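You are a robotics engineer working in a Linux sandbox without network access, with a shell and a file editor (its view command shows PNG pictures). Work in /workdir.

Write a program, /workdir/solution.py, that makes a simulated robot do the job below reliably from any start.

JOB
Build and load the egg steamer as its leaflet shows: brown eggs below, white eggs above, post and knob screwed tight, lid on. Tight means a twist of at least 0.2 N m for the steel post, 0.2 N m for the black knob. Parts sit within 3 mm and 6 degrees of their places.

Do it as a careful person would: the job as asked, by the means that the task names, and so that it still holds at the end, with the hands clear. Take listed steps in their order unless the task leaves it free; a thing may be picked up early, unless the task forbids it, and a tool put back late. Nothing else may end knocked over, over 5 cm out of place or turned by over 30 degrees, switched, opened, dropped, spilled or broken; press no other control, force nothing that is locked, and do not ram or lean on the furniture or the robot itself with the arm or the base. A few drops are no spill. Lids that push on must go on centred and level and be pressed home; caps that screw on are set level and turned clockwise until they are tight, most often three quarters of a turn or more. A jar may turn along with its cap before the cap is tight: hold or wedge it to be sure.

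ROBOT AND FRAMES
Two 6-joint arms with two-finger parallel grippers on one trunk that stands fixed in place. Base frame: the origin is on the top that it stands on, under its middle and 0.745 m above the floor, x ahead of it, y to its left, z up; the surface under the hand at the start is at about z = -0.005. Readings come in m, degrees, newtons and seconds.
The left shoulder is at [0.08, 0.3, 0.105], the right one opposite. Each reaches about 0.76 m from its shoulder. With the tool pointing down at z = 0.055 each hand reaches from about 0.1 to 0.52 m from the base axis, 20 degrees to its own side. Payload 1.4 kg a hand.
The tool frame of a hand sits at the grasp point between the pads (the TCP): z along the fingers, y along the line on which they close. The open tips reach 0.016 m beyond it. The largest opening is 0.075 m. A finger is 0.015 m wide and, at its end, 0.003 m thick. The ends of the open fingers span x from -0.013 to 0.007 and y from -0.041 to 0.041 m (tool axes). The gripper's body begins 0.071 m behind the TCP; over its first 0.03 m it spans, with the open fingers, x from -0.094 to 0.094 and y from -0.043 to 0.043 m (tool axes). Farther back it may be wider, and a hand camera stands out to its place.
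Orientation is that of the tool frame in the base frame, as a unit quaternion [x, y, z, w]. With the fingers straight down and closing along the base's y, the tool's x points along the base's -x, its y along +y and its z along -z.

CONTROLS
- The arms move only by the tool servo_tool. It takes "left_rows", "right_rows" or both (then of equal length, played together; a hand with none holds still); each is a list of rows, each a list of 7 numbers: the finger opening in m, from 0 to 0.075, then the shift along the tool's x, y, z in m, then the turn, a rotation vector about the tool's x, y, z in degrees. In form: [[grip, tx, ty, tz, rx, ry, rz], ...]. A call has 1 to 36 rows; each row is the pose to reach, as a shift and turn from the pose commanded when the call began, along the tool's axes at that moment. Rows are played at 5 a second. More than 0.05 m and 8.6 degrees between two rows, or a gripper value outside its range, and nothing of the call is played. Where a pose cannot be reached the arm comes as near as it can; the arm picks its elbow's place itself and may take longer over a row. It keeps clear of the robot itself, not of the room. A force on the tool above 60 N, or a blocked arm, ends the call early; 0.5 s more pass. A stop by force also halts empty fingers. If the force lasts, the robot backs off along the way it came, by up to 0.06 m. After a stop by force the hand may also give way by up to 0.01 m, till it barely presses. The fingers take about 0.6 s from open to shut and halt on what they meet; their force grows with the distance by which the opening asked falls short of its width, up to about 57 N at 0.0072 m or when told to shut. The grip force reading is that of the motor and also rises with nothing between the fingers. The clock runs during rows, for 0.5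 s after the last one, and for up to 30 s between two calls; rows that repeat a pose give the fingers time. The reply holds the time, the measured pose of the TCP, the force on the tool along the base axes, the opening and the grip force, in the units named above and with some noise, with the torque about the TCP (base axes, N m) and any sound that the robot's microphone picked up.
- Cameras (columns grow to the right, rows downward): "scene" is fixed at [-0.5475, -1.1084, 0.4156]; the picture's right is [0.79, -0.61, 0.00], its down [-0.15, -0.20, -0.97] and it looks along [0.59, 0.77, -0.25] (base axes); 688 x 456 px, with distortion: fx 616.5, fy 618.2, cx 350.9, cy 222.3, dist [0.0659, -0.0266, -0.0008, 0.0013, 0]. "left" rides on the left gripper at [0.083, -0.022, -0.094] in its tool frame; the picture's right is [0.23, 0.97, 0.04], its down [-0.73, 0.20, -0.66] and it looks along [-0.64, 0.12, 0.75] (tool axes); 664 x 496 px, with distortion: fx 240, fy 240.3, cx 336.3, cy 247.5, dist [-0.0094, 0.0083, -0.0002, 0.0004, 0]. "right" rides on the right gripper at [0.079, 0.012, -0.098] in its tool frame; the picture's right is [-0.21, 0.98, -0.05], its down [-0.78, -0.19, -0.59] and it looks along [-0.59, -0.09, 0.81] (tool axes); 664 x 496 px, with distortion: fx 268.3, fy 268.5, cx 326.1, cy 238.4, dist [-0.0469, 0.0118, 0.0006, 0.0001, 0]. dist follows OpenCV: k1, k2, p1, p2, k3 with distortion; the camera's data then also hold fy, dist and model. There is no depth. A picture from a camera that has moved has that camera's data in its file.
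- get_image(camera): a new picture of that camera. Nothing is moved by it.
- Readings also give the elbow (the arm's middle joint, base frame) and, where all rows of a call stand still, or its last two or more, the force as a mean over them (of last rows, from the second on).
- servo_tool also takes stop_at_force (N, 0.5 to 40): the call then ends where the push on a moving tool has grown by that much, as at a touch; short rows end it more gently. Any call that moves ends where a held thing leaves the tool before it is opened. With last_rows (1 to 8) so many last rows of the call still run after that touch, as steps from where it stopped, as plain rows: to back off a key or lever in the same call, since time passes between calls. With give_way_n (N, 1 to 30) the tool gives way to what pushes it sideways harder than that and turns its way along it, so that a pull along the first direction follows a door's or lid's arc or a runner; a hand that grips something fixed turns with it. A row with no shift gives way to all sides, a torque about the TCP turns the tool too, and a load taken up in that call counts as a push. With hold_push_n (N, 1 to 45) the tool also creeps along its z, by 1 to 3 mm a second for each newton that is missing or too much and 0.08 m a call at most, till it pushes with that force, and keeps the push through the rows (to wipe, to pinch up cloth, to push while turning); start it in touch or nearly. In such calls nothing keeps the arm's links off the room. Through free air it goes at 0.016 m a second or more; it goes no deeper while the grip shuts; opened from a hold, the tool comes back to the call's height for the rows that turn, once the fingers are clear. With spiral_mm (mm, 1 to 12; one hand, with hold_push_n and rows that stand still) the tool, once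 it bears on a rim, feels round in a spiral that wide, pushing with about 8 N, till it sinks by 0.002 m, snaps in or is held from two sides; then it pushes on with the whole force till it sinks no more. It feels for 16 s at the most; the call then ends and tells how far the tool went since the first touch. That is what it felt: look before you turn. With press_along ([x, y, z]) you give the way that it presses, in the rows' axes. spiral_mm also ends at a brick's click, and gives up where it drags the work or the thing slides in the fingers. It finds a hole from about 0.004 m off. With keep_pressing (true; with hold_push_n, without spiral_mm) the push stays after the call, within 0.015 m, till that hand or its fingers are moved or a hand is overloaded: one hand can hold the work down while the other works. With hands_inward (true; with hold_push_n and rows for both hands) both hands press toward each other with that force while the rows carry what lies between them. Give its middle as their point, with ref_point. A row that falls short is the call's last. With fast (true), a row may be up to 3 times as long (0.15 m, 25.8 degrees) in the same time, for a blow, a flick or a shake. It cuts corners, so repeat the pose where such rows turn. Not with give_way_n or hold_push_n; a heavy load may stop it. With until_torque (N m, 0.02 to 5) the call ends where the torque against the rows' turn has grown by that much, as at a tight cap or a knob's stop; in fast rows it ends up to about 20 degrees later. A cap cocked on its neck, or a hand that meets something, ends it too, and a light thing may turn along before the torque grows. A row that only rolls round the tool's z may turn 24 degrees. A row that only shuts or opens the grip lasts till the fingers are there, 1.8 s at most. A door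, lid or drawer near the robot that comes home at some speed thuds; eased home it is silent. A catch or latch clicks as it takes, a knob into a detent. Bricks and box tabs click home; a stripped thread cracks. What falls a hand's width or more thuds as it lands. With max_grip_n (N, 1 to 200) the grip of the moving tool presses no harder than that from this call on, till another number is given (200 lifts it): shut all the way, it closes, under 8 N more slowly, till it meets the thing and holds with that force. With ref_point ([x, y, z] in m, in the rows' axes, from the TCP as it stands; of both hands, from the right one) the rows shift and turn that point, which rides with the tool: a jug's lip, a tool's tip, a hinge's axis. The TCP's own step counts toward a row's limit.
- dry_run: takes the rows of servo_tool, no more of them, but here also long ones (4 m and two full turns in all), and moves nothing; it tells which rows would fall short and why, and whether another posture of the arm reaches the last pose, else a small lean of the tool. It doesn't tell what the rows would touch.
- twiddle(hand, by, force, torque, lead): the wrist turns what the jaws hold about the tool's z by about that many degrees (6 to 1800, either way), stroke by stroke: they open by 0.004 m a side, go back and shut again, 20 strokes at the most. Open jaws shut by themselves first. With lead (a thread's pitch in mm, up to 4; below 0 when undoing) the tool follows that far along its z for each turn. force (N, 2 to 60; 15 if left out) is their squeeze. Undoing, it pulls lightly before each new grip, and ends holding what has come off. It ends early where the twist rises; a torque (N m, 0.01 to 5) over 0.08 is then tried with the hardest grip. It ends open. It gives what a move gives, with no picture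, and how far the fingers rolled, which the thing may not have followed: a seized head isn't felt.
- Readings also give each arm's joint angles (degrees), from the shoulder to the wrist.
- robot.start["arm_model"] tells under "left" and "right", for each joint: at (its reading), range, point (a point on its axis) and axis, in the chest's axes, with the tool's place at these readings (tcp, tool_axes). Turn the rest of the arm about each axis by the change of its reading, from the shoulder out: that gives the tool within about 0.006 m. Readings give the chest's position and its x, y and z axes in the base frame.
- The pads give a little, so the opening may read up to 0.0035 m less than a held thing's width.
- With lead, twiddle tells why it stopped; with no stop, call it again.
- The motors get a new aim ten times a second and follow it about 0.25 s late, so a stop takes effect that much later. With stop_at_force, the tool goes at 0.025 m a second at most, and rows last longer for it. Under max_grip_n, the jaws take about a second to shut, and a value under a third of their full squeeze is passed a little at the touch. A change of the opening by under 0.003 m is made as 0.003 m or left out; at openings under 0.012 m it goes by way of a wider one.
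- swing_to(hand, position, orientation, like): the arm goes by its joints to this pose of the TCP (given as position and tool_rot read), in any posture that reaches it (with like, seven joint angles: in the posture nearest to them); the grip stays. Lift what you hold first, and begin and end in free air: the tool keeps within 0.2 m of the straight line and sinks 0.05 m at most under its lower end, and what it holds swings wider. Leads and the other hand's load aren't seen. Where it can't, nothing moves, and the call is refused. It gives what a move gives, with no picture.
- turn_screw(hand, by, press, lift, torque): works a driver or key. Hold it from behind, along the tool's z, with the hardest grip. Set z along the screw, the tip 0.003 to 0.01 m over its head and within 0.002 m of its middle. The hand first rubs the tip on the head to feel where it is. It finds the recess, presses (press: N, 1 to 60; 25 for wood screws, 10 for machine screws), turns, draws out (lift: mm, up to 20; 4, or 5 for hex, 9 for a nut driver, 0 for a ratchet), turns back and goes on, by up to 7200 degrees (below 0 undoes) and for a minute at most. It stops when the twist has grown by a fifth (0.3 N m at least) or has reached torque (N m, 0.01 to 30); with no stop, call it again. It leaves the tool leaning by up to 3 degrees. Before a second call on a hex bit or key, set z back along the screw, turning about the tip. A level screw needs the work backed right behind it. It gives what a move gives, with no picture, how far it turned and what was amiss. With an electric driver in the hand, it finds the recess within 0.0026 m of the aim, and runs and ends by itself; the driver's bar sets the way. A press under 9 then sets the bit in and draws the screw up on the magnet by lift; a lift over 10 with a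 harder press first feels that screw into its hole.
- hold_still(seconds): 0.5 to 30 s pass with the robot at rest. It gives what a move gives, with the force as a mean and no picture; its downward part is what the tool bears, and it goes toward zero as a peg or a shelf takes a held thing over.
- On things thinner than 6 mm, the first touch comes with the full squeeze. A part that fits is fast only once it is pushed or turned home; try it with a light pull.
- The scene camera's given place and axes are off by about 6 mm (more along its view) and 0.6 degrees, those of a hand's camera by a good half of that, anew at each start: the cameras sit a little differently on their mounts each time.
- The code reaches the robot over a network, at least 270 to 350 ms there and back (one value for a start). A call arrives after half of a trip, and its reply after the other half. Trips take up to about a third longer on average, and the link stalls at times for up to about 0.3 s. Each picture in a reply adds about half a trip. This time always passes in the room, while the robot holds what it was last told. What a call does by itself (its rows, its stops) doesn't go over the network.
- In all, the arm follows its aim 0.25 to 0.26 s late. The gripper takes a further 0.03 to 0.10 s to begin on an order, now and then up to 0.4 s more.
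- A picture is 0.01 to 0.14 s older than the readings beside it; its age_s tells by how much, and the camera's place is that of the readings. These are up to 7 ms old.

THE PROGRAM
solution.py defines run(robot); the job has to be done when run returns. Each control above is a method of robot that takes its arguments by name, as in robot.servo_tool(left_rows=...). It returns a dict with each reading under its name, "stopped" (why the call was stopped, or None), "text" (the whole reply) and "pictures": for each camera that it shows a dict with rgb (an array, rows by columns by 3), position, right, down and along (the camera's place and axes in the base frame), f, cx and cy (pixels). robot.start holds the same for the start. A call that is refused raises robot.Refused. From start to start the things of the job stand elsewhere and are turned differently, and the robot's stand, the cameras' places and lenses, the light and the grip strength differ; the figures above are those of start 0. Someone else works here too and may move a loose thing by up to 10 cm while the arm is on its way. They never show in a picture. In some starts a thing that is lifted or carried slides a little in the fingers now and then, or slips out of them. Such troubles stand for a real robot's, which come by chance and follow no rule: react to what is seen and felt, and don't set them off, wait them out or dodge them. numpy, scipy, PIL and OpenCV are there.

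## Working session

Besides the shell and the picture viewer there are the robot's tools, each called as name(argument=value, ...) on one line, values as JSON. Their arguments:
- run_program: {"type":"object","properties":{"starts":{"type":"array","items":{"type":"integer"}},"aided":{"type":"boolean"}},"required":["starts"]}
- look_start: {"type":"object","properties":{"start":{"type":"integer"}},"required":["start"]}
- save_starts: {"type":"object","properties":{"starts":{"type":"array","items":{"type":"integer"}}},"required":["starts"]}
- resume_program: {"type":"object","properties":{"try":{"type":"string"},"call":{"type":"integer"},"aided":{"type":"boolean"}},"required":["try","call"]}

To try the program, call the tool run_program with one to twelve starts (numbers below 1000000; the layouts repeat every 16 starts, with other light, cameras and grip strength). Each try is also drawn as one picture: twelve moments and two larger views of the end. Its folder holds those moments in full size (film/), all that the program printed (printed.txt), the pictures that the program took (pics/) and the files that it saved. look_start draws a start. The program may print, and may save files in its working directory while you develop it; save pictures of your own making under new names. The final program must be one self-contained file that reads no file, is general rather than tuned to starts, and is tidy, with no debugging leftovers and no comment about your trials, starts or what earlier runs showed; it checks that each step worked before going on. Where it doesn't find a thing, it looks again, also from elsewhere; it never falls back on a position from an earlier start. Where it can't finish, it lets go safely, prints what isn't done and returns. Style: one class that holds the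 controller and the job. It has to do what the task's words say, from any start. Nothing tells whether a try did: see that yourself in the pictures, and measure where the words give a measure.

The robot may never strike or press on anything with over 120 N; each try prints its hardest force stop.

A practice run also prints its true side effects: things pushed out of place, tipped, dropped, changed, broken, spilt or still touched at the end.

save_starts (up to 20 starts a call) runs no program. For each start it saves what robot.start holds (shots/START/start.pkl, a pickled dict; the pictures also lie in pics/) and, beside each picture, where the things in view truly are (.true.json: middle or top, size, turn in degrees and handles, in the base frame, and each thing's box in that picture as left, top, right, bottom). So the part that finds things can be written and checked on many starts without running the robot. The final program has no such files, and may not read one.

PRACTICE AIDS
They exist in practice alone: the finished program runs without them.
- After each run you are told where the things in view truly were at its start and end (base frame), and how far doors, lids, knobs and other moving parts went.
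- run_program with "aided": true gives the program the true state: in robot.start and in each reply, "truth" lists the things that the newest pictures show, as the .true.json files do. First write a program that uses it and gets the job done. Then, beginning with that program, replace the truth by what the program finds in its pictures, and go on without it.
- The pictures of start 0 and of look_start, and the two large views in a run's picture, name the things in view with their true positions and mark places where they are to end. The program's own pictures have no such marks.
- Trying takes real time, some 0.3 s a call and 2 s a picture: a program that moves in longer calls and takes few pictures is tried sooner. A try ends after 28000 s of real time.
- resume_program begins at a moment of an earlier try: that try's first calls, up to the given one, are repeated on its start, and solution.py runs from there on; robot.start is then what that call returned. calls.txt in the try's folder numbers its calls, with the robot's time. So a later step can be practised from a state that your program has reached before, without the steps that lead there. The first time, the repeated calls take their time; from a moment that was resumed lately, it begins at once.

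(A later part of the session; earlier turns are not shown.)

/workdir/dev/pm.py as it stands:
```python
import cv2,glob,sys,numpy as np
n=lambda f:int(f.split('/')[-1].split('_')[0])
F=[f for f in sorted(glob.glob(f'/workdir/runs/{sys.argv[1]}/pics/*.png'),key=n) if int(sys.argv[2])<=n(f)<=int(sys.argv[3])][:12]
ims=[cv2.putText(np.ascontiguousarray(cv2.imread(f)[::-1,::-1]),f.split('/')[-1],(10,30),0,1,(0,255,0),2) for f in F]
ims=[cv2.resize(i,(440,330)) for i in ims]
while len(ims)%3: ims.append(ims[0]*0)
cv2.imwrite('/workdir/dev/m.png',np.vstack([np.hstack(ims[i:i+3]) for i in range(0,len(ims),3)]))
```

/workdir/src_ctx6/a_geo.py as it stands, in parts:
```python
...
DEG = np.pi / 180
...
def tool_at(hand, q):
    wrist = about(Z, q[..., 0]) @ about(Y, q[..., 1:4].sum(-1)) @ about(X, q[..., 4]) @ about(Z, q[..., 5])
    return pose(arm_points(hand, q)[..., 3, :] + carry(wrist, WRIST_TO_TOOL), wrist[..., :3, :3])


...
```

```bash
cd /workdir; for r in runs/02[4-9]* runs/032*; do echo -n "${r#runs/0} "; grep -h gripped $r/notes.txt | awk '$4>38{printf "%.0f/%.1f ",$5,$3-$4}'; echo; done | cut -c1-110; awk '$1>=331 && $1<=337' runs/023_start57/notes.txt | grep -v "sight" | cut -c1-150 | head; cd dev; python3 -c "
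from off import *
print(tool_at('left',np.array([-5.23,8.15,92.91,52.93,13.89,29.47])*DEG))"; python3 pm.py 032_start94 822 845
```

```text
24_start47 
24_start51 10/-0.6 11/-0.6 6/-0.5 13/-0.9 7/-0.5 6/4.3 8/-0.5 12/-0.5 15/-0.5 
24_start57 8/-0.6 12/-0.3 10/-0.3 12/-0.7 12/-0.7 12/-0.4 9/-0.4 
24_start58 13/-0.5 12/-0.3 6/-0.0 12/-0.4 6/-0.2 7/-0.6 7/-0.2 
25_start47 
25_start50 
25_start52 13/-0.3 8/-0.3 13/-0.3 12/-0.7 15/-0.7 12/-0.3 12/-0.7 12/-0.3 12/-0.3 
25_start53 
25_start54 
25_start56 
25_start59 
25_start61 
26_start47 12/-0.5 8/-0.4 7/-0.3 12/-0.6 7/-0.3 6/-0.3 12/-0.6 
26_start50 14/-0.4 12/-0.4 6/-0.4 9/-0.5 12/-0.9 
26_start53 11/-0.2 12/-0.5 13/0.0 10/-0.5 12/-0.5 8/-0.2 8/-0.2 
26_start54 13/-0.5 9/-0.6 14/-1.0 13/-0.8 13/-0.5 13/-0.5 12/-0.8 13/-0.8 
26_start56 14/-0.4 9/-0.4 14/-0.4 12/-0.4 8/-0.4 7/-0.4 14/-0.4 6/-0.4 9/-0.8 14/-0.4 14/-0.8 7/-0.4 
26_start59 14/-0.3 12/-0.3 6/-0.1 10/-0.4 13/-0.6 13/-0.6 11/-0.6 
27_start47 
28_start47 6/-0.3 14/-0.5 14/-0.4 12/-0.4 6/-0.4 12/-0.6 
29_start63 11/-0.4 12/-0.4 12/-1.0 7/-0.4 12/-0.4 12/-0.9 
29_start64 9/-0.6 12/-0.6 11/-0.6 14/-0.6 7/-0.2 11/-0.6 14/-0.2 
29_start65 9/-0.2 13/-0.2 9/-0.6 13/-0.7 12/-0.7 14/-0.7 12/-0.3 13/-0.7 10/-0.7 
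29_start66 14/-1.0 8/-0.4 11/-0.4 7/-0.7 14/-0.4 12/-0.7 
29_start71 13/-0.7 14/-0.8 13/-0.5 10/-0.5 7/-0.3 13/-0.5 9/-0.5 
29_start76 13/-0.7 13/-0.2 14/-0.6 8/-0.2 14/-0.6 10/-0.6 
32_start72 14/-1.0 12/-0.7 14/-0.7 14/-0.7 13/-1.0 14/-0.7 14/-1.0 14/-0.7 11/-0.7 11/-0.7 
32_start73 8/-0.6 13/-0.6 10/-0.5 13/-0.6 11/-1.0 11/-1.0 
32_start75 9/-0.3 10/-0.7 12/-0.3 9/-0.7 12/-0.7 6/-0.2 10/-0.3 7/0.0 13/-0.7 
32_start84 14/-0.8 8/-0.5 8/-0.5 12/-0.5 12/-0.5 6/-0.2 12/-0.5 
32_start92 14/-0.6 14/-0.9 14/-0.6 10/-0.3 11/-0.6 10/-0.3 
32_start94 12/-0.5 12/-0.4 12/-0.4 12/-0.4 9/-0.4 6/-0.1 7/-0.4 
331 approach [-0.08  0.75  0.36] dq [-0.01 -0.43  0.25 -0.08  0.04 -0.06] sag [-0.03  0.15  0.13 -0.31 -0.37 -0.16] F [0.9, 0.5, 1.5]
334 glide [ 0.46  1.35 -0.58] dq [ 0.07 -0.34  0.4  -0.16 -0.04  0.04] F [0.1, -0.3, -3.2]
335 look left [True, True, None]
335   est steamer base [209.62  38.98  20.99] z0 -1.2 tilt 0.0 true ([209.0, 39.0, 30.0], 0, -12.0, [-2.0, 62.0])
335   est egg rack [208.73  38.25  41.38] z0 35.8 tilt 0.2 true ([209.0, 39.0, 43.0], 0, -131.0, [35.0, 52.0])
335   est brown egg [178.33  64.88  56.58] z0 56.6 tilt 0.5 true ([183.0, 65.0, 56.0], 42, 123.0, [12.0, 100.0])
335 SEAT brown egg None [-0.    0.   -1.14] 0.29
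336 SAVED 05_c336_t730.2
336 path 0 1477.03 True True
[[ -0.68   0.61   0.4  437.13]
 [  0.54   0.79  -0.28 246.49]
 [ -0.49   0.03  -0.87 145.2 ]
 [  0.     0.     0.     1.  ]]
```

View /workdir/dev/m.png

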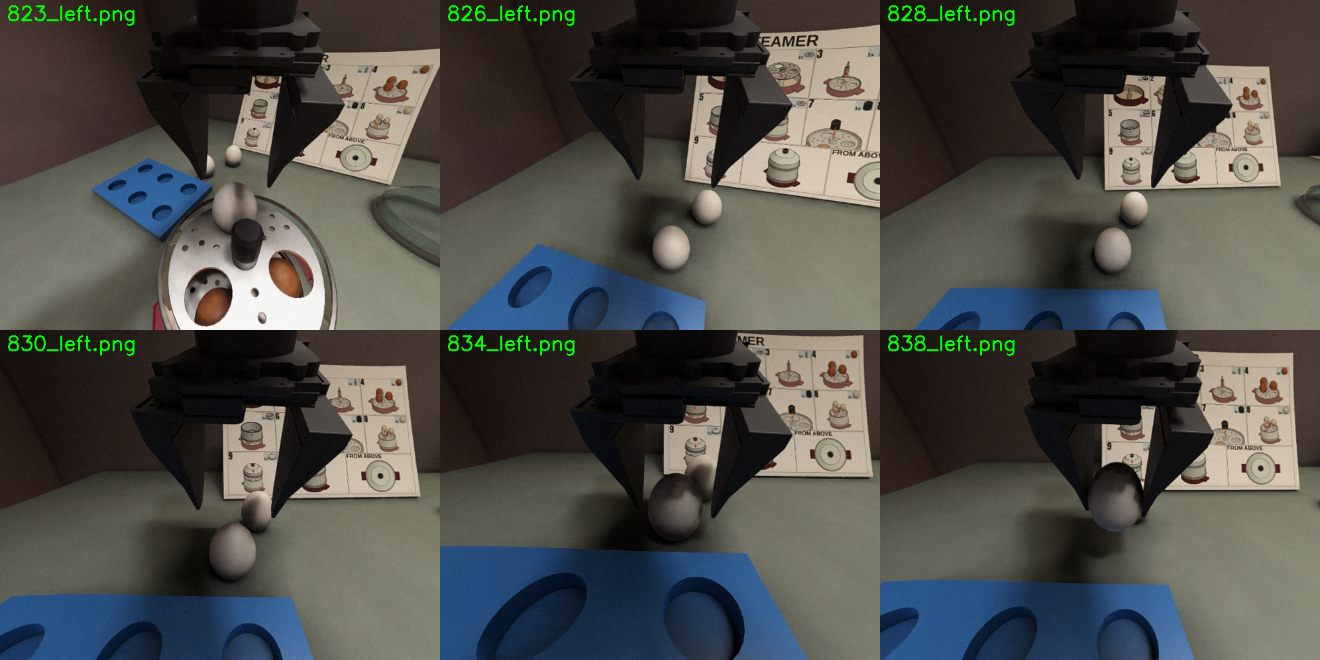

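```bash
cd /workdir && ls && wc -l src/* && cat build.sh && cat dev/x4.py && ls runs | tail -20
```

```text
__pycache__
build.sh
dev
pics
runs
shots
solution.py
src
src_ctx1
src_ctx2
src_ctx3
src_ctx4
src_ctx5
src_ctx6
start0
   130 src/a_geo.py
   211 src/b_shapes.py
   245 src/c_vision.py
    38 src/c_work.py
   281 src/d_state.py
   184 src/e_find.py
   140 src/f_move.py
   294 src/g_plan.py
   347 src/h_handle.py
   209 src/i_job.py
     4 src/z_run.py
  2083 total
#!/bin/bash
# build.sh [experiment file]: dev build; without argument the final file
cd /workdir
if [ -n "$1" ]; then cat src/[a-x]_*.py dev/devtail.py "$1" > solution.py; else cat src/[a-z]_*.py | grep -v '^ *note(' > solution.py; fi
python3 -m py_compile solution.py && wc -l solution.py
def experiment(robot):
    import glob
    if robot.start['time_s']>1:
        c=[f for f in glob.glob('/workdir/runs/*/job_*_t%.1f.pkl'%robot.start['time_s'])]
        job=load(robot,sorted(c)[-1])
    else:
        job=EggSteamerJob(robot);job.done=0
    def keep():
        job.command('hold_still',seconds=.5)
        save(job,'%02d_c%d_t%.1f'%(job.done,CALLS[0],job.reading['time_s']))
    for name,f,*a in job.steps()[job.done:]:
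        note('STEP',name,job.reading['time_s'],time.strftime('%X'),'MB',__import__('resource').getrusage(0).ru_maxrss//1024,'cpu',time.process_time())
        if not job.attempt(f,*a): print('FAILED',name);break
        job.done+=1;keep()
    job.attempt(job.stand_clear)
ATTEMPTS=5
028_start47
029_start63
029_start64
029_start65
029_start66
029_start71
029_start76
030_start67
030_start68
030_start69
030_start70
030_start77
030_start78
031_start66
032_start72
032_start73
032_start75
032_start84
032_start92
032_start94
```

```bash
cd /workdir && cat src/c_work.py src/i_job.py src/z_run.py
```

```text
# ---------------------------------------------------------------- how the arms move and the parts are held

DRAG = np.array([0.25, 0.5, 0.4, 0.3, 0.3, 0.3]) * DEG
RUN_UP = np.array([1.1, -1.8, -1.5, 0, 0, 1.3]) * DEG
STIFFNESS = np.array([80, 80, 80, 10, 10, 10]) * 1000
YAWS = np.arange(0, 360, 12) * DEG
LEANS = np.array([-125, -110, -90, -70, -60, -50, -42, -34, -25, -16, -8, 0, 8, 16, 24, 32, 40, 46, 52, 58, 64, 75, 90, 110]) * DEG
PARKED = (-60, 150, 240, 0, 26)
SURVEY = [(0, 300, 220, 0, 22, 0), (40, 260, 220, 0, 22, 0), (50, 220, 160, 20, 2, 75), (55, 200, 160, 90, 0, 75),
          (-25, 230, 160, 85, 0, 75), (0, 220, 135, 0, -6, 0), (40, 230, 160, -85, 0, 75), (-25, 220, 170, -85, 10, 75),
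          (-25, 250, 200, -25, 20, 0)]
SEARCH_SPOTS = [(x, y, 0) for x in (560, 120, 340) for y in (-440, -150, 150, 440)] + [(-40, -430, 0), (-40, 430, 0)]
MOST_LEAN = 72 * DEG
HEADROOM = 65
TIGHT = 0.2
ATTEMPTS = 7


def hold(points, depth, width, spare, force, weight, hover, entry, leeway=2.2):
    """Points of a part that may go between the pads and how far beyond the TCP, the jaws' figures, the part's
    rough weight in newtons, and how high the hand hovers over a grasp and the part over its seat."""
    return SimpleNamespace(points=np.array(points, float), depth=depth, width=width, spare=spare, force=force,
                           weight=weight, hover=hover, entry=entry, leeway=leeway)


HOLDS = {
    'rack': hold([(0, 0, 11.5)], 8.5, 20, 23, 30, 0.35, 25, 36),
    'post': hold([(0, 0, 38)], 10, 17, 22, 45, 0.65, 45, 22),
    'knob': hold([(0, 0, 11)], 8.5, 22.6, 22, 30, 0.1, 30, 22),
    'collar': hold([(0, 65.2, 62), (0, -65.2, 62)], 8.5, 2.8, 24, 45, 1.25, 32, 108),
    'lid': hold([(0, 0, 70.5)], 8.5, 26.2, 22, 45, 1.25, 25, 58),
    'egg': hold([(0, 0, -2)], 5, 41.6, 17, 10, 0.5, 48, 24),
    'egg any way round': hold([(0, 0, 0)], 7, 48, 24, 10, 0.5, 48, 24, 9),
}
SEAT_HEIGHTS = {'lower rack': 32.9, 'post': 47.5, 'collar': 31.8, 'upper rack': 100, 'knob': 115, 'lid': 68.6, 'egg': 19.8}
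STUD, SKIRT = 9.5, 7

    # ------------------------------------------------------------ the steps of the leaflet

    def seated(self, name):
        return sorted((thing for thing in self.named(name) if thing.seat), key=lambda thing: self.where(thing)[2, 3])

    def check_seat(self, plan, shift, degrees):
        """Looks whether a thing that was let go sits this near to its seat."""
        thing, seat = plan.thing, self.frame(plan.seat.bearer) @ plan.pose
        T = pose((*seat[:2, 3], self.where(thing)[2, 3]), self.where(thing)[:3, :3])
        self.put(thing, thing.bearer, T, spread((0.5, 0.5, 1.5), 2))
        shown = self.look(plan.hand, *self.steamer(), thing)[-1] or self.recheck(thing)
        off = inverse(self.frame(plan.seat.bearer) @ plan.pose) @ self.where(thing)
        note('SEAT', thing.name, shown, off[:3, 3], tilt(off) / DEG)
        if not shown or np.linalg.norm(off[:3, 3]) > shift or tilt(off) > degrees * DEG:
            raise RuntimeError(f'the {thing.name} does not sit in its place')
        thing.seat = plan.seat
        self.pin(thing)

    def pin(self, thing):
        """Notes that a seated thing is at its seat, within the play that it has there."""
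        seat = self.frame(thing.bearer) @ thing.seat.pose
        heading = bearing((inverse(seat) @ self.where(thing))[:3, 0])
        self.put(thing, thing.bearer, seat @ about(Z, heading), spread((0.3, 0.3, 0.5), (0.2, 0.2, 3)))

    def fit_rack(self, tier):
        lower = self.seated('egg rack')
        heading = bearing((inverse(self.where(self.base)) @ self.where(lower[0]))[:3, 0]) if lower else 30 * DEG
        turns = heading + np.arange(0, 360, 120 if lower else 60) * DEG
        plan = self.fetch('egg rack', [self.seat('rack', self.base, pose(Z * SEAT_HEIGHTS[tier]), turns)])
        self.thread_on(plan, (STUD + 14.5) * self.scale)
        self.glide(plan.hand, self.tool_for(plan, -2), step=5)
        self.release(plan)
        self.check_seat(plan, 2.5, 2.5)

    def start_screw(self, name):
        kind = name.split()[-1]
        plan = self.fetch(name, [self.seat(kind, self.base, pose(Z * SEAT_HEIGHTS[kind]))])
        self.thread_on(plan, STUD * self.scale)
        self.glide(plan.hand, self.tool_for(plan, 1), step=3)
        note('ONSTUD', (inverse(self.where(self.base) @ plan.pose) @ self.where(plan.thing))[:3, 3])
        self.release(plan)
        self.check_seat(plan, 8, 4)

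    def roll(self, hand, tool, axis, start, end, push=0):
        """Swings the tool clockwise about a plumb axis from one angle to another. Gives the torque against it."""
        angles = np.linspace(start, end, 3 + int(abs(end - start) / (13 * DEG)))[1:]
        self.trace(hand, self.joints(hand, swung(tool, axis, -angles)), push)
        return self.reading[hand + '_ft_torque'][2]

    def screw(self, thing, height, snug):
        """Turns a screw stroke by stroke till it is tight or takes no more torque. Gives the torque reached."""
        hand, grasp, span = self.plan_stroke(thing, height * self.scale)
        if hand is None:
            raise RuntimeError(f'neither hand can turn the {thing.name}')
        note('STROKE', hand, span / DEG, tilt(grasp @ FINGERS_DOWN) / DEG)
        self.jaws[hand] = self.jaw_gap(thing)
        self.travel(hand, self.joints(hand, raised(self.where(thing) @ grasp, 22)))
        self.look(hand, *self.steamer())
        tool, axis, marks = self.where(thing) @ grasp, self.where(thing)[:3, 3], np.linspace(0, span / 2, 6)
        self.settle(hand, raised(tool, 6), 1.5)
        idle = np.mean([self.roll(hand, raised(tool, 4), axis, *ends) for ends in zip(marks, marks[1:])])
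        note('IDLE', idle)
        angle, torques = marks[-1], []
        for _ in range(int(14 * 360 * DEG / span)):
            self.roll(hand, raised(tool, 4), axis, angle, 0)
            self.settle(hand, tool, 1)
            self.set_jaws(hand, 0)
            if self.opening[hand] < 12:
                raise RuntimeError(f'the {thing.name} is not between the fingers')
            note('SHUT', self.opening[hand], self.reading[hand + '_grip_force'])
            angle, done = 0, False
            while angle < span - DEG and not done:
                start, angle = angle, min(span, angle + (5 if snug else 21) * DEG)
                torques.append(self.roll(hand, tool, axis, start, angle, min(11 + 3 * len(torques), 36) if snug else 6) - idle)
                note('ROLL', angle / DEG, torques[-1], self.reading[hand + '_contact_force'], screw_truth(self, thing))
                snug = max(torques[-3:]) > 0.1
                torques = torques if snug else []
                done = sum(np.greater(torques, 1.5 * TIGHT)) > 1 or len(torques) > 13
            self.let_go(hand, self.jaw_gap(thing))
            note('LETGO', self.tool(hand)[:3, 3] - tool[:3, 3])
            if done:
                self.glide(hand, raised(self.tool(hand), 22))
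                return sorted(torques)[-2]
        raise RuntimeError(f'the {thing.name} turns without getting tight')

    def tighten(self, name, *heights):
        """Screws a part home, gripping it at each of these heights till one gives ample torque."""
        thing, torque = self.seated(name)[0], 0
        for height in heights:
            if torque < 1.5 * TIGHT:
                torque = max(torque, self.screw(thing, height, torque > 0))
        note('TIGHT', name, torque)
        if torque < 1.15 * TIGHT:
            raise RuntimeError(f'the {name} took only {torque:.2f} N m')

    def find_holes(self):
        """Finds how the base and the top rack are turned, since they may have gone round with a screw."""
        rack = self.seated('egg rack')[-1]
        views = self.find_steamer() + self.look_about(self.middle(rack), 70, 2)
        guesses = [(self.where(rack) @ rest, spread(0.3, (0.2, 0.2, 5))) for rest in rest_poses('rack', False)]
        if self.rethink(views, rack, guesses) < SUPPORT['rack']:
            raise RuntimeError("the rack's holes are not to be seen")

    def load_egg(self, name):
        rack = self.seated('egg rack')[-1]
        holes = [pose(HOLE_CIRCLE * turn(Z * third)[:, 0] + Z * SEAT_HEIGHTS['egg']) for third in np.arange(3) * 120 * DEG]
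        seats = [seat for seat in (self.seat('egg', rack, hole) for hole in holes)
                 if all(apart(seat.pose, egg.seat.pose) > 20 for egg in self.seated(name))]
        plan = self.fetch(name, seats)
        self.set_down(plan)
        self.check_seat(plan, 5, 15)

    def level_eggs(self, name):
        """Looks at the top rack's eggs from the sides and sets those anew that lean."""
        rack = self.seated('egg rack')[-1]
        for allowed in (3.5, 4, 4.5, 5, 5.5):
            while len(self.seated(name)) < KIT[name]:
                self.load_egg(name)
            eggs, views = self.seated(name), self.look_about(self.middle(rack) + 18 * Z, 55, 4, low=True)
            for egg in eggs:
                self.put(egg, rack, self.where(egg), spread(0.7, (8, 8, 0.1)))
            sightings = np.sum([[bool(self.sight(view, thing)) for thing in [rack] + eggs] for view in views], 0)
            for egg in itertools.compress(eggs, sightings[1:] < 2):
                self.find_stance(views, egg)
            note('LEAN', sightings, *['%.1f/%s' % (tilt(self.where(egg)) / DEG, (true_of(self, egg) or '--')[1]) for egg in eggs], show_view(self, views[0]))
            leaning = [egg for egg in eggs if tilt(self.where(egg)) > allowed * DEG]
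            if not leaning:
                return
            for egg in leaning:
                egg.seat, egg.studied = None, True
        raise RuntimeError(f'a {name} keeps leaning')

    def fit_glass(self, name):
        kind = name.split()[-1]
        bearer = (self.seated('glass collar') or [self.base])[0]
        plan = self.fetch(name, [self.seat(kind, bearer, pose(Z * SEAT_HEIGHTS[kind]))])
        self.thread_on(plan, SKIRT * self.scale, 7)
        self.release(plan)
        self.check_seat(plan, 2.5, 1.5)

    # ------------------------------------------------------------ the job

    def free_hand(self, hand, keep):
        """Lifts what a hand holds and, unless it is kept, sets it aside. Else looks for what it has lost, and draws it back."""
        thing = self.held(hand)
        if thing:
            seat, T = self.errand.seat, self.where(thing)
            place = self.frame(seat.bearer) @ seat.pose
            if self.grips(hand, thing):
                if apart(T, place) < 40:
                    self.glide(hand, raised(self.tool(hand), max(0, place[2, 3] + seat.lift - T[2, 3])))
                if not keep:
                    self.errand.seat = self.nearest_stop(self.errand)
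                    self.bring_over(self.errand)
                    self.put_aside(self.errand)
                return
            if apart(T, place) < 20:
                self.put(thing, seat.bearer, place, spread(2, 3))
            else:
                self.put(thing, 'table', pose((*T[:2, 3], self.table)), resting_spread(thing.kind, False))
        if not self.parked(hand):
            self.let_go(hand, min(75, self.opening[hand] + 12))
            self.lead(hand, self.standoff(hand, self.tool(hand), 50))
        if thing:
            self.relocate(thing)

    def steps(self):
        return [('finding the parts', self.survey),
                ('the lower rack', self.fit_rack, 'lower rack'),
                ('setting the post on its stud', self.start_screw, 'steel post'),
                ('tightening the post', self.tighten, 'steel post', 34, 2),
                ("finding the lower rack's holes", self.find_holes),
                *[('a brown egg', self.load_egg, 'brown egg')] * 3,
                ('standing the brown eggs upright', self.level_eggs, 'brown egg'),
                ('the collar', self.fit_glass, 'glass collar'),
                ('the upper rack', self.fit_rack, 'upper rack'),
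                ('setting the knob on the post', self.start_screw, 'black knob'),
                ('tightening the knob', self.tighten, 'black knob', 12, 7),
                ("finding the upper rack's holes", self.find_holes),
                *[('a white egg', self.load_egg, 'white egg')] * 3,
                ('standing the white eggs upright', self.level_eggs, 'white egg'),
                ('the lid', self.fit_glass, 'glass lid')]

    def attempt(self, step, *arguments):
        """Tries a step till it works, freeing the hands after each mishap. Tells if it did."""
        self.forget_mishaps()
        for mishaps in range(ATTEMPTS):
            try:
                for hand in SIDE if mishaps else ():
                    self.free_hand(hand, keep=mishaps % 3)
                step(*arguments)
                return True
            except (RuntimeError, ValueError, self.robot.Refused) as trouble:
                note('TROUBLE', trouble, '' if isinstance(trouble, RuntimeError) else traceback.format_exc())
                print(f'Trouble: {trouble}')
        return False

    def stand_clear(self):
        for hand in SIDE:
            self.free_hand(hand, keep=False)
        for hand in SIDE:
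            self.park(hand)

    def work(self):
        left = list(itertools.dropwhile(lambda step: self.attempt(*step[1:]), self.steps()))
        if not self.attempt(self.stand_clear):
            left.append(('drawing the hands back',))
        print('Not done: ' + ', '.join(step[0] for step in left) if left else 'The steamer is built and loaded.')


def run(robot):
    EggSteamerJob(robot).work()
```

```bash
cd /workdir && cat src/f_move.py src/h_handle.py
```

```text
    # ------------------------------------------------------------ moving

    def start_motion(self):
        self.aim, self.jaws, self.adrift = dict(self.q), dict(self.opening), {}
        self.ways, self.sag = ({hand: np.zeros(6) for hand in SIDE} for _ in range(2))
        self.random = np.random.default_rng(0)
        self.forget_mishaps()
        self.set_clutter(np.full(TABLE_GRID.shape[:2], 70.))
        for hand in SIDE:
            self.rest(hand)

    def forget_mishaps(self):
        """Drops the extra distance kept from the robot's body, the postures that are shunned and what dry runs told."""
        self.caution = 0
        self.barred, self.asked = ({hand: [] for hand in SIDE} for _ in range(2))

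    def command(self, control, **arguments):
        self.take_reading(getattr(self.robot, control)(**arguments))
        return self.reading

    def rest(self, hand):
        """Puts the command where the arm is, so that it is known again and presses on nothing."""
        self.aim[hand] = np.clip(self.q[hand] + self.sag[hand], JOINT_LOW, JOINT_HIGH)
        self.ways[hand], self.adrift[hand], T = np.zeros(6), False, tool_at(hand, self.aim[hand])
        try:
            self.command('swing_to', hand=hand, position=(T[:3, 3] / 1000).tolist(),
                         orientation=Rotation.from_matrix(T[:3, :3]).as_quat().tolist())
        except self.robot.Refused:
            note('ADRIFT')
            self.adrift[hand] = True

    def rows(self, hand, aims):
        moves = [untwist(T) for T in inverse(tool_at(hand, self.aim[hand])) @ tool_at(hand, np.array(aims))]
        return [np.r_[np.clip(self.jaws[hand], 0, 75) / 1000, move[:3] / 1000, move[3:] / DEG].tolist() for move in moves]

    def send(self, hand, aims, **options):
        """Plays joint commands as rows. Gives what stopped them, if anything did."""
        steps = [self.aim[hand]]
        for aim in np.clip(aims, JOINT_LOW, JOINT_HIGH):
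            move = untwist(inverse(tool_at(hand, steps[-1])) @ tool_at(hand, aim))
            count = 1 + int(max(np.linalg.norm(move[:3]) / 42, np.linalg.norm(move[3:]) / (8 * DEG)))
            steps += list(np.linspace(steps[-1], aim, count + 1)[1:])
        for part in np.array_split(steps[1:], 1 + len(steps) // 36):
            reply = self.command('servo_tool', **{hand + '_rows': self.rows(hand, part)}, **options)
            self.aim[hand] = part[-1]
            trouble = reply['stopped'] or next((reply[key] for key in reply if 'out of reach' in key), None)
            if trouble:
                note('STOPPED', self.q[hand] / DEG, self.q[OTHER[hand]] / DEG)
                self.rest(hand)
                if reply['stopped'] or 'meet' in trouble or np.abs(self.q[hand] - part[-1]).max() > 12 * DEG:
                    return trouble
        return ''

    def play(self, hand, aims, **options):
        """Plays joint commands. It cuts short an end that the robot's guard bars, and backs off if it is stopped."""
        way, trouble = np.vstack([self.aim[hand], aims]), self.send(hand, aims, **options)
        if 'meet' in trouble and np.abs(self.q[hand] - way[-1]).max() < 10 * DEG:
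            trouble = self.send(hand, way[-1:], **options)
        if trouble:
            reached = np.abs(way - self.q[hand]).max(1).argmin()
            self.send(hand, way[max(reached - 4, 0):max(reached, 1)][::-1])
            self.caution += 3 * ('meet' in trouble)
            self.give_up(hand, f'was stopped: {trouble}')

    def give_up(self, hand, reason):
        self.barred[hand].append(self.q[hand])
        raise RuntimeError(f'the {hand} hand {reason}')

    def trace(self, hand, path, push=0):
        """Leads the joints through these readings, allowing for their friction, the load and a push downward in newtons."""
        aims, last, load = [], self.q[hand], self.held(hand)
        weight = load.hold.weight * self.scale ** 3 if load else 0
        centre = carry(inverse(self.tool(hand)), self.middle(load)) if load else np.zeros(3)
        for q in path:
            moving, J = np.abs(q - last) > 0.5 * DEG, jacobian(hand, q)
            self.ways[hand], last = np.where(moving, np.sign(q - last), self.ways[hand]), np.where(moving, q, last)
            torques = (weight - push) * J[2] + weight * np.cross(tool_at(hand, q)[:3, :3] @ centre, Z) @ J[3:]
            aims.append(q + self.sag[hand] + self.ways[hand] * DRAG + torques / STIFFNESS)
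        self.play(hand, aims)
        if np.abs(self.q[hand] - path[-1]).max() > 9 * DEG:
            self.rest(hand)
            self.give_up(hand, 'did not get where it was sent')

    def glide(self, hand, T, step=8, push=0):
        """Moves the tool straight to a pose; gives how far it ends from there."""
        here = self.tool(hand)
        move = untwist(inverse(here) @ T)
        count = 1 + int(max(np.linalg.norm(move[:3]) / step, np.linalg.norm(move[3:]) / (4 * DEG)))
        self.trace(hand, self.joints(hand, np.array([here @ twist(move * (i + 1) / count) for i in range(count)])), push)
        note('glide', self.tool(hand)[:3, 3] - T[:3, 3], 'dq', (self.q[hand] - self.joints(hand, T)) / DEG, 'F', self.reading[hand + '_contact_force'])
        return self.tool(hand)[:3, 3] - T[:3, 3]

    def approach(self, hand, T):
        """Comes down on a pose with a run-up of every joint, so that friction holds each back as it did last time."""
        q, run_up = self.joints(hand, T), RUN_UP.copy()
        J = jacobian(hand, q)[:2]
        run_up[3:5] = np.clip(np.linalg.solve(J[:, 3:5], -J @ run_up), -4 * DEG, 4 * DEG)
        self.trace(hand, q + np.outer([1, 1, 0.65, 0.3, 0], run_up))
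        note('approach', self.tool(hand)[:3, 3] - T[:3, 3], 'dq', (self.q[hand] - q) / DEG, 'sag', self.sag[hand] / DEG, 'F', self.reading[hand + '_contact_force'])
        return self.tool(hand)[:3, 3] - T[:3, 3]

    def settle(self, hand, T, within=0.6):
        """Brings the tool to a pose in free air and learns how far the joints fall short there."""
        sag = self.sag[hand]
        for _ in range(5):
            miss = self.approach(hand, T)
            if miss[2] > 2.5 and self.reading[hand + '_contact_force'][2] > 8:
                self.sag[hand] = sag
                self.give_up(hand, 'touches something')
            self.sag[hand] = np.clip(self.sag[hand] + 0.85 * (self.joints(hand, T) - self.q[hand]), -2 * DEG, 2 * DEG)
            if level(miss) < within and abs(miss[2]) < 2 * within:
                break

    def set_jaws(self, hand, opening, force=200):
        self.jaws[hand] = opening
        self.play(hand, [self.aim[hand]] * 3, max_grip_n=force)

    def let_go(self, hand, opening):
        """Takes the strain off the arm, so that it doesn't jump, and opens the jaws."""
        self.ways[hand] = np.zeros(6)
        self.trace(hand, [self.q[hand]] * 2)
        self.set_jaws(hand, opening)

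    def lead(self, hand, goal):
        self.trace(hand, [*self.find_path(hand, goal), goal])
        if self.adrift[hand]:
            self.rest(hand)

    def parked(self, hand):
        return np.abs(self.q[hand] - posture(hand, *PARKED)).max() < 5 * DEG

    def travel(self, hand, goal):
        """Takes a hand to a posture, with the other one out of its way."""
        self.park(OTHER[hand])
        self.lead(hand, goal)

    def park(self, hand):
        if not self.parked(hand):
            self.lead(hand, posture(hand, *PARKED))

    # ------------------------------------------------------------ looking round

    def tour(self):
        """Pictures the table with both hands, and finds on the way how their cameras sit and how they tint things."""
        views = []
        for hand in SIDE:
            for *figures, self.jaws[hand] in SURVEY:
                self.travel(hand, posture(hand, *figures))
                views.append(self.view(hand))
            self.park(hand)
            own = views[-len(SURVEY):]
            self.sight_fingers([view for view in own if view.opening > 70])
            self.sight_fingers([view for view in own if view.opening < 5])
            self.casts[hand] = self.casts[hand] * colour_cast(own)
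            for view in own:
                view.free, view.cast = gripper_mask(view, self.lens_mount(hand), view.opening), self.casts[hand]
        return views

    def survey(self):
        views = self.tour()
        self.base = self.base or self.find_base(views)
        if not self.base:
            for spot in np.array(SEARCH_SPOTS, float):
                self.base = self.base or self.find_base(self.look_about(spot, 120, 2))
            raise RuntimeError('the steamer base did not show at first sight')
        self.seek_missing(views)
        heights = self.map_clutter(views)
        views.clear()
        self.set_clutter(heights)
        for name, count in KIT.items():
            while len(self.named(name)) < count and self.search(name, SEARCH_SPOTS):
                pass

    def vantage(self, spot, radius, earlier, low):
        """Pictures the area about a spot from where a hand sees it well, and otherwise than earlier views did."""
        area, options = spot + np.vstack([ring(radius * share, 0, 8)[:, :3] for share in (0.3, 1)]), []
        for hand in SIDE:
            inward, lens = -SIDE[hand] * bearing(spot - SHOULDER[hand]) / DEG, self.first_views[hand]
            q = posture(hand, *self.random.uniform([inward - 40, 170, 70, -90, -15], [inward + 40, 520, 270, 90, 70], (1500, 5)).T)
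            q = q[leeway(q) > 4]
            cameras, lens.free = self.tool(hand, q) @ self.lens_mount(hand), gripper_mask(lens, self.lens_mount(hand), 75)
            seen, sights = carry(inverse(cameras), area), cameras[:, :3, 3] - spot
            clear = np.all([rod_gap(top - 30 * Z, cameras[:, None, :3, 3], area, 55) > 0 for top in SHOULDER.values()], 0)
            merits = (in_picture(lens, project(lens, seen)) & (seen[..., 2] > 20) & clear).mean(1) ** 2
            merits *= (self.room(hand, q, 30 if low else HEADROOM) > 26) / (np.linalg.norm(sights, axis=1) + 60)
            merits *= level(unit(sights)) ** (2 * low) * (0.1 if self.held(hand) else 1) * (np.abs(q[:, 0]) < 105 * DEG)
            for view in earlier:
                merits *= np.minimum(0.1 + np.linalg.norm(unit(sights) - unit(view.given[:3, 3] - spot), axis=1), 0.8)
            options.append((merits.max(), hand, q[merits.argmax()]))
        merit, hand, q = max(options, key=lambda option: option[0])
        if merit > 0:
            self.jaws[hand] = 0 if self.held(hand) else 75
            self.travel(hand, q)
        return self.view(hand)

    def look_about(self, spot, radius, count, low=False):
        views = []
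        for _ in range(count):
            views.append(self.vantage(spot, radius, views, low))
        return views

    def search(self, name, spots):
        """Looks for one more part of this name about each spot in turn, and harder where it was last seen."""
        for spot in np.array(spots, float):
            likely = tuple(spot) not in SEARCH_SPOTS
            views, area = self.look_about(spot, 120, 2 + likely), grid_about(spot[0] + [-190, 190], spot[1] + [-190, 190])
            self.map_edges(views)
            for thing in self.seek(views, name, 1, area, leniency=0.1 * (likely and name.endswith('egg'))):
                under = level(TABLE_GRID - self.middle(thing)[:2]) < EXTENT[thing.kind] * self.scale + 12
                self.set_clutter(np.where(under, np.minimum(self.clutter, 19 * (thing.kind == 'egg')), self.clutter))
                return thing
        return None

    def relocate(self, thing, keep=False):
        """Looks for a thing that is not where it was. If it shows nowhere near, it is forgotten or kept as an obstacle."""
        note('RELOCATE', thing.name, self.middle(thing), thing.doubts)
        if thing.bearer != 'table' and self.recheck(thing):
            thing.doubts += 1
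            return
        self.things.remove(thing)
        self.search_spots = [self.middle(thing) * [1, 1, 0]] + SEARCH_SPOTS
        found = self.search(thing.name, self.search_spots[:1])
        if found:
            found.doubts = thing.doubts + (apart(self.where(found), self.where(thing)) < 10)
        elif keep:
            thing.doubts += 1
            self.things.append(thing)

    def sight(self, view, thing):
        """Updates a thing, which may have slid, from a picture. Tells if it is there, or None if that doesn't show."""
        root = thing
        while not isinstance(root.bearer, str):
            root = root.bearer
        freedom = resting_spread(root.kind, tilt(root.pose) > 0.3) if root.bearer == 'table' else SLIDE_IN_HAND
        rolls = root.kind == 'egg' and root.bearer != 'table'
        before, best, top, verdict = self.snapshot(), None, SUPPORT[thing.kind] - 0.1 * rolls, False
        for slide, handicap in ((0.3, 0), (2.5, 0.04), (8, 0.1), (9, 0.13)):
            self.loosen(root.key, freedom * (slide / 4) ** 2 + rolls * spread(0, 0.4 * slide ** 2))
            fit = self.measure(view, thing, widely=slide > 8)
            if fit is None or fit.share < 0.5 or fit.support - handicap > SUPPORT[thing.kind] - 0.2:
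                verdict = None
            if fit is None or fit.share < (0.15 if thing is self.base else 0.25):
                break
            note(' sight', thing.name, slide, fit.support, fit.share, fit.strain)
            if fit.support - handicap > top and fit.strain < 25:
                best, top = (fit, self.snapshot()), fit.support - handicap
            stays = fit.support > 0.5 if rolls else root is not thing and EXTENT[thing.kind] < 50
            if top > (0.88 if root.bearer == 'table' else 0.8) or (slide > 1 and stays):
                break
            if slide > 5 and not rolls and (best or fit.share < 0.5):
                break
        self.value, self.covariance = best[1] if best else before
        if best:
            best[0].accept()
        return True if best else verdict

    def look(self, hand, *things):
        self.latest = self.view(hand)
        return [self.sight(self.latest, thing) for thing in things]

    def steamer(self):
        """The large parts of the steamer as far as it is built."""
        return [self.base] + self.seated('glass collar') + self.seated('egg rack')

    def rethink(self, views, thing, guesses):
        """Puts a thing at that guess of pose and covariance which the pictures bear out best, favouring the first."""
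        merits = []
        for T, covariance in guesses:
            before = self.snapshot()
            self.put(thing, thing.bearer, T, covariance)
            merit = self.follow(views, thing, finely=True) + 0.05 * (not merits)
            merits.append(merit - (tilt(inverse(T) @ self.where(thing)) > 30 * DEG))
            self.value, self.covariance = before
        note('rethink', thing.name, np.array(merits))
        self.put(thing, thing.bearer, *guesses[np.argmax(merits)])
        return self.follow(views, thing)

    def find_steamer(self, lost=False):
        """Finds how the steamer is turned and, if it is lost, where it has gone. Gives the pictures taken."""
        T = self.where(self.base)
        views = self.look_about(self.middle(self.base), 120 if lost else 95, 2 + lost)
        if lost:
            self.map_edges(views)
            spots = grid_about(T[0, 3] + [-150, 150], T[1, 3] + [-150, 150])
            cells = peaks(self.score_table(views, 'base', False, spots)[0], 5)
            places = [T] + [pose((*spots[cell], self.table), T[:3, :3]) for cell in cells]
            self.rethink(views, self.base, [(place, resting_spread('base', False)) for place in places])
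        turned = self.where(self.base) @ about(Z, self.handle_turn(views, self.base))
        self.put(self.base, 'table', turned, resting_spread('base', False, 2))
        self.follow(views, self.base)
        return views

    def find_stance(self, views, egg):
        """Finds whether an egg stands or lies, and where its tip points."""
        upright = pose(self.where(egg)[:3, 3])
        tipped = upright @ about(Z, np.arange(8) * 45 * DEG)[:, None] @ about(Y, np.array([45, 90, 135]) * DEG)
        return self.rethink(views, egg, [(T, resting_spread('egg', T is not upright or egg.bearer != 'table'))
                                         for T in (upright, *tipped.reshape(-1, 4, 4))])

    def recheck(self, thing):
        """Finds the steamer anew and looks from several sides at a part that should be on it. Tells if it is."""
        views = self.find_steamer(lost=True) + self.look_about(self.middle(thing), EXTENT[thing.kind], 2, low=True)
        if thing.kind == 'egg':
            support, thing.studied = self.find_stance(views, thing), True
        else:
            support = self.rethink(views, thing, [(self.where(thing) @ rest, spread(1.5, 3)) for rest in rest_poses(thing.kind, False)])
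        note('RECHECK', thing.name, support, show_view(self, views[0]), show_view(self, views[-1]))
        return support > SUPPORT[thing.kind] - 0.1

    def study(self, thing):
        """Looks at an egg that doesn't stand from several sides, to tell its tip from its blunt end."""
        if thing.kind == 'egg' and tilt(self.where(thing)) > 12 * DEG and not thing.studied:
            self.find_stance(self.look_about(self.middle(thing), 30, 3), thing)
            thing.studied = True

    # ------------------------------------------------------------ handling

    def inspect(self, hand, thing, close):
        """Looks at a thing and its neighbours and finds those again that have gone. Tells if all was in place."""
        near = [other for other in self.things if other.bearer == 'table' and other not in (thing, self.base)
                and not other.doubts and apart(self.where(other), self.where(thing)) < 220]
        shown = self.look(hand, thing, *near)
        if close and not thing.doubts and thing.bearer == 'table':
            shown[0] = bool(shown[0])
        gone = [other for other, there in zip([thing] + near, shown) if there is False]
        for other in gone:
            self.relocate(other, keep=other is not thing)
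        return not gone

    def grips(self, hand, thing):
        return self.opening[hand] > 0.2 * thing.hold.width

    def pick(self, plan):
        """Closes in on a thing, looking on the way, and lifts it. Tells if it is in the hand."""
        hand, thing, planned = plan.hand, plan.thing, self.where(plan.thing)
        grip = thing.hold = plan.hold
        hover, views = self.hover(thing, planned), []
        note('PICK', thing.name, hand, plan.cost, 'lean', tilt(plan.grasp @ FINGERS_DOWN) / DEG, 'RELAY' * (plan.seat.bearer == 'table'))
        self.jaws[hand] = self.jaw_gap(thing)
        for rise in (70, 0):
            self.travel(hand, self.standoff(hand, raised(self.where(thing) @ plan.grasp, hover), rise))
            if not self.inspect(hand, thing, close=not rise):
                return False
            views.append(self.latest)
            if thing.kind == 'egg' and thing.bearer == 'table' and not rise and not thing.studied:
                self.find_stance(views, thing)
                thing.pose = thing.pose @ about(Z, untwist(inverse(self.where(thing)) @ planned)[5])
            if apart(self.where(thing), planned) > 6 or tilt(inverse(planned) @ self.where(thing)) > 10 * DEG:
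                return False
        self.settle(hand, raised(self.where(thing) @ plan.grasp, hover), 2.5)
        self.glide(hand, raised(self.where(thing) @ plan.grasp, 20))
        self.settle(hand, raised(self.where(thing) @ plan.grasp, 6), 1)
        if self.look(hand, thing)[0] is not False or thing.doubts:
            self.approach(hand, self.where(thing) @ plan.grasp)
            self.set_jaws(hand, 0, grip.force)
        note('gripped', self.opening[hand], grip.width * self.scale, self.reading[hand + '_grip_force'])
        tool, T = self.tool(hand), self.where(thing)
        if not self.grips(hand, thing) or abs(self.opening[hand] - grip.width * self.scale) > grip.leeway:
            self.set_jaws(hand, self.jaw_gap(thing))
            self.barred[hand].append(self.q[hand])
            self.glide(hand, raised(tool, hover))
            self.relocate(thing)
            return False
        origin = inverse(self.frame(thing.bearer)) @ T
        plan.origin = self.seat(thing.kind, thing.bearer, pose(origin[:3, 3] / self.scale, origin[:3, :3]), final=False)
        off_centre = carry(inverse(tool) @ T @ plan.grasp, grip.depth * Z)[1]
        self.put(thing, hand, pose(-off_centre * tool[:3, 1]) @ T, spread((0.7, 0.3, 0.7), 1.5), 8 * Z)
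        self.lift(hand, thing, hover, aside=plan.origin.bearer == 'table' and EXTENT[thing.kind] > 50)
        self.look(hand, thing)
        return True

    def lift(self, hand, thing, height, aside):
        """Lifts a thing that was just gripped. It may first be drawn aside, out from under whatever overhangs its rim."""
        tool, others = self.tool(hand), [other for other in self.things if other is not thing]
        shifts = np.vstack([0 * Z] + [ring(radius, 0, 16)[:, :3] for radius in (6, 12, 20) if aside])
        hulls = carry(raised(self.where(thing), np.linspace(3, height + 20, 8)), HULLS[thing.kind] * self.scale)
        points = hulls.reshape(-1, 3) + shifts[:, None]
        merits = np.minimum(self.gap_to(others, points).min(1), 9) + 0.3 * np.minimum(self.clutter_gap(points).min(1), 5)
        shift = shifts[np.argmax(merits - 0.2 * level(shifts))]
        if shift.any():
            note('DRAWN ASIDE', thing.name, shift, merits[0], merits.max())
            self.glide(hand, pose(shift + 4 * Z) @ tool, step=4)
        self.glide(hand, pose(shift + height * Z) @ tool)

    def grasp_on(self, thing):
        """The tool's pose in the frame of the thing that it holds."""
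        return inverse(self.where(thing)) @ self.tool(thing.bearer)

    def has_slid(self, plan):
        now, planned = inverse(self.grasp_on(plan.thing)), inverse(plan.grasp)
        return tilt(plan.grasp @ now) > 8 * DEG or np.linalg.norm(carry(now - planned, plan.thing.hold.points.mean(0))) > 8

    def tool_for(self, plan, height):
        """The tool pose that holds a plan's thing at this height over its seat."""
        if not self.grips(plan.hand, plan.thing) or self.has_slid(plan):
            raise RuntimeError(f'the {plan.thing.name} has slipped')
        return raised(self.frame(plan.seat.bearer) @ plan.pose, height) @ self.grasp_on(plan.thing)

    def nearest_stop(self, plan):
        """The best stop that a held thing can be taken to as it is held, or else the place that it came from."""
        stops = [(30, plan.origin), *itertools.islice(self.stops(plan.thing, plan.seat), 300)]
        return min(stops, key=lambda stop: stop[0] + self.placing(plan.hand, plan.thing, self.grasp_on(plan.thing), stop[1])[0])[1]

    def bring_over(self, plan, retry=True):
        """Carries a thing over its seat or, if it has slid so that it can't go there, over a stop."""
        hand, thing = plan.hand, plan.thing
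        cost, T = self.placing(hand, thing, self.grasp_on(thing), plan.seat)
        if not np.isfinite(cost) and not self.has_slid(plan):
            cost, T = self.placing(hand, thing, plan.grasp, plan.seat)
        if not np.isfinite(cost):
            plan.seat = self.nearest_stop(plan)
            cost, T = self.placing(hand, thing, self.grasp_on(thing), plan.seat)
        plan.grasp, plan.pose = self.grasp_on(thing), inverse(self.frame(plan.seat.bearer)) @ T
        self.travel(hand, self.joints(hand, self.tool_for(plan, plan.seat.lift)))
        shown = self.look(hand, thing, *self.steamer(), *(self.seated('white egg') or self.seated('brown egg')))[1:]
        if retry and plan.seat.bearer != 'table' and False in shown and True not in shown:
            note('LOST STEAMER')
            self.find_steamer(lost=True)
            self.bring_over(plan, retry=False)

    def lower(self, plan, height):
        """Brings a thing down to a height just over its seat and lines it up there by sight."""
        self.glide(plan.hand, self.tool_for(plan, min(height + 16, plan.seat.lift)))
        self.settle(plan.hand, self.tool_for(plan, height + 1), 1)
        self.look(plan.hand, plan.thing, *self.steamer())
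        self.settle(plan.hand, self.tool_for(plan, height))

    def release(self, plan):
        hand, thing, T = plan.hand, plan.thing, self.where(plan.thing)
        self.put(thing, plan.seat.bearer, T, spread(1.5, 2))
        self.let_go(hand, self.jaw_gap(thing, loosely=True))
        self.glide(hand, raised(self.tool(hand), self.hover(thing, T)))

    def set_down(self, plan):
        """Stands or lays a thing on a bare seat."""
        self.lower(plan, 5)
        self.approach(plan.hand, self.tool_for(plan, -1.5))
        self.release(plan)

    def next_plan(self, name, seats):
        loose = [thing for thing in self.named(name) if not thing.seat]
        loose = [thing for thing in loose if thing.bearer != 'table'] or loose or [self.search(name, self.search_spots)]
        if not loose[0]:
            raise RuntimeError(f'no {name} is to be seen')
        for thing in loose:
            self.study(thing)
        plan = self.choose(loose, seats)
        if not np.isfinite(plan.cost):
            self.forget_mishaps()
            self.relocate(plan.thing, keep=True)
            raise RuntimeError(f'neither hand can take the {name}')
        return plan

    def fetch(self, name, seats):
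        """Brings a part of this name over one of the seats, with a stop for a new grasp if need be."""
        for _ in range(12):
            if not any(map(self.held, SIDE)):
                self.errand = self.next_plan(name, seats)
                if not self.pick(self.errand):
                    continue
            self.bring_over(self.errand)
            if self.errand.seat.final:
                return self.errand
            self.put_aside(self.errand)
        raise RuntimeError(f'the {name} could not be picked up')

    def put_aside(self, plan):
        self.set_down(plan)
        self.put(plan.thing, plan.seat.bearer, self.frame(plan.seat.bearer) @ plan.pose,
                 resting_spread(plan.thing.kind, tilt(plan.pose) > 0.3))
        plan.thing.studied = False

    def thread_on(self, plan, top, depth=4):
        """Pecks a part onto a stud or rim whose top it meets this high over its seat, till it sinks in."""
        self.lower(plan, top + 3)
        lead = np.zeros(3)
        for peck in range(24):
            spot = 0.45 * np.sqrt(max(0, peck - 1)) * turn(Z * 2.4 * peck)[:, 0]
            miss = self.approach(plan.hand, pose(spot + lead) @ self.tool_for(plan, top - depth))
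            if miss[2] < depth / 2:
                note('PECKS', plan.thing.name, peck + 1)
                return
            lead = np.clip(lead - 0.6 * (miss + lead), -2.5, 2.5) * [1, 1, 0]
        self.glide(plan.hand, self.tool_for(plan, plan.seat.lift))
        self.find_steamer(lost=True)
        raise RuntimeError(f'the {plan.thing.name} does not go on')
```

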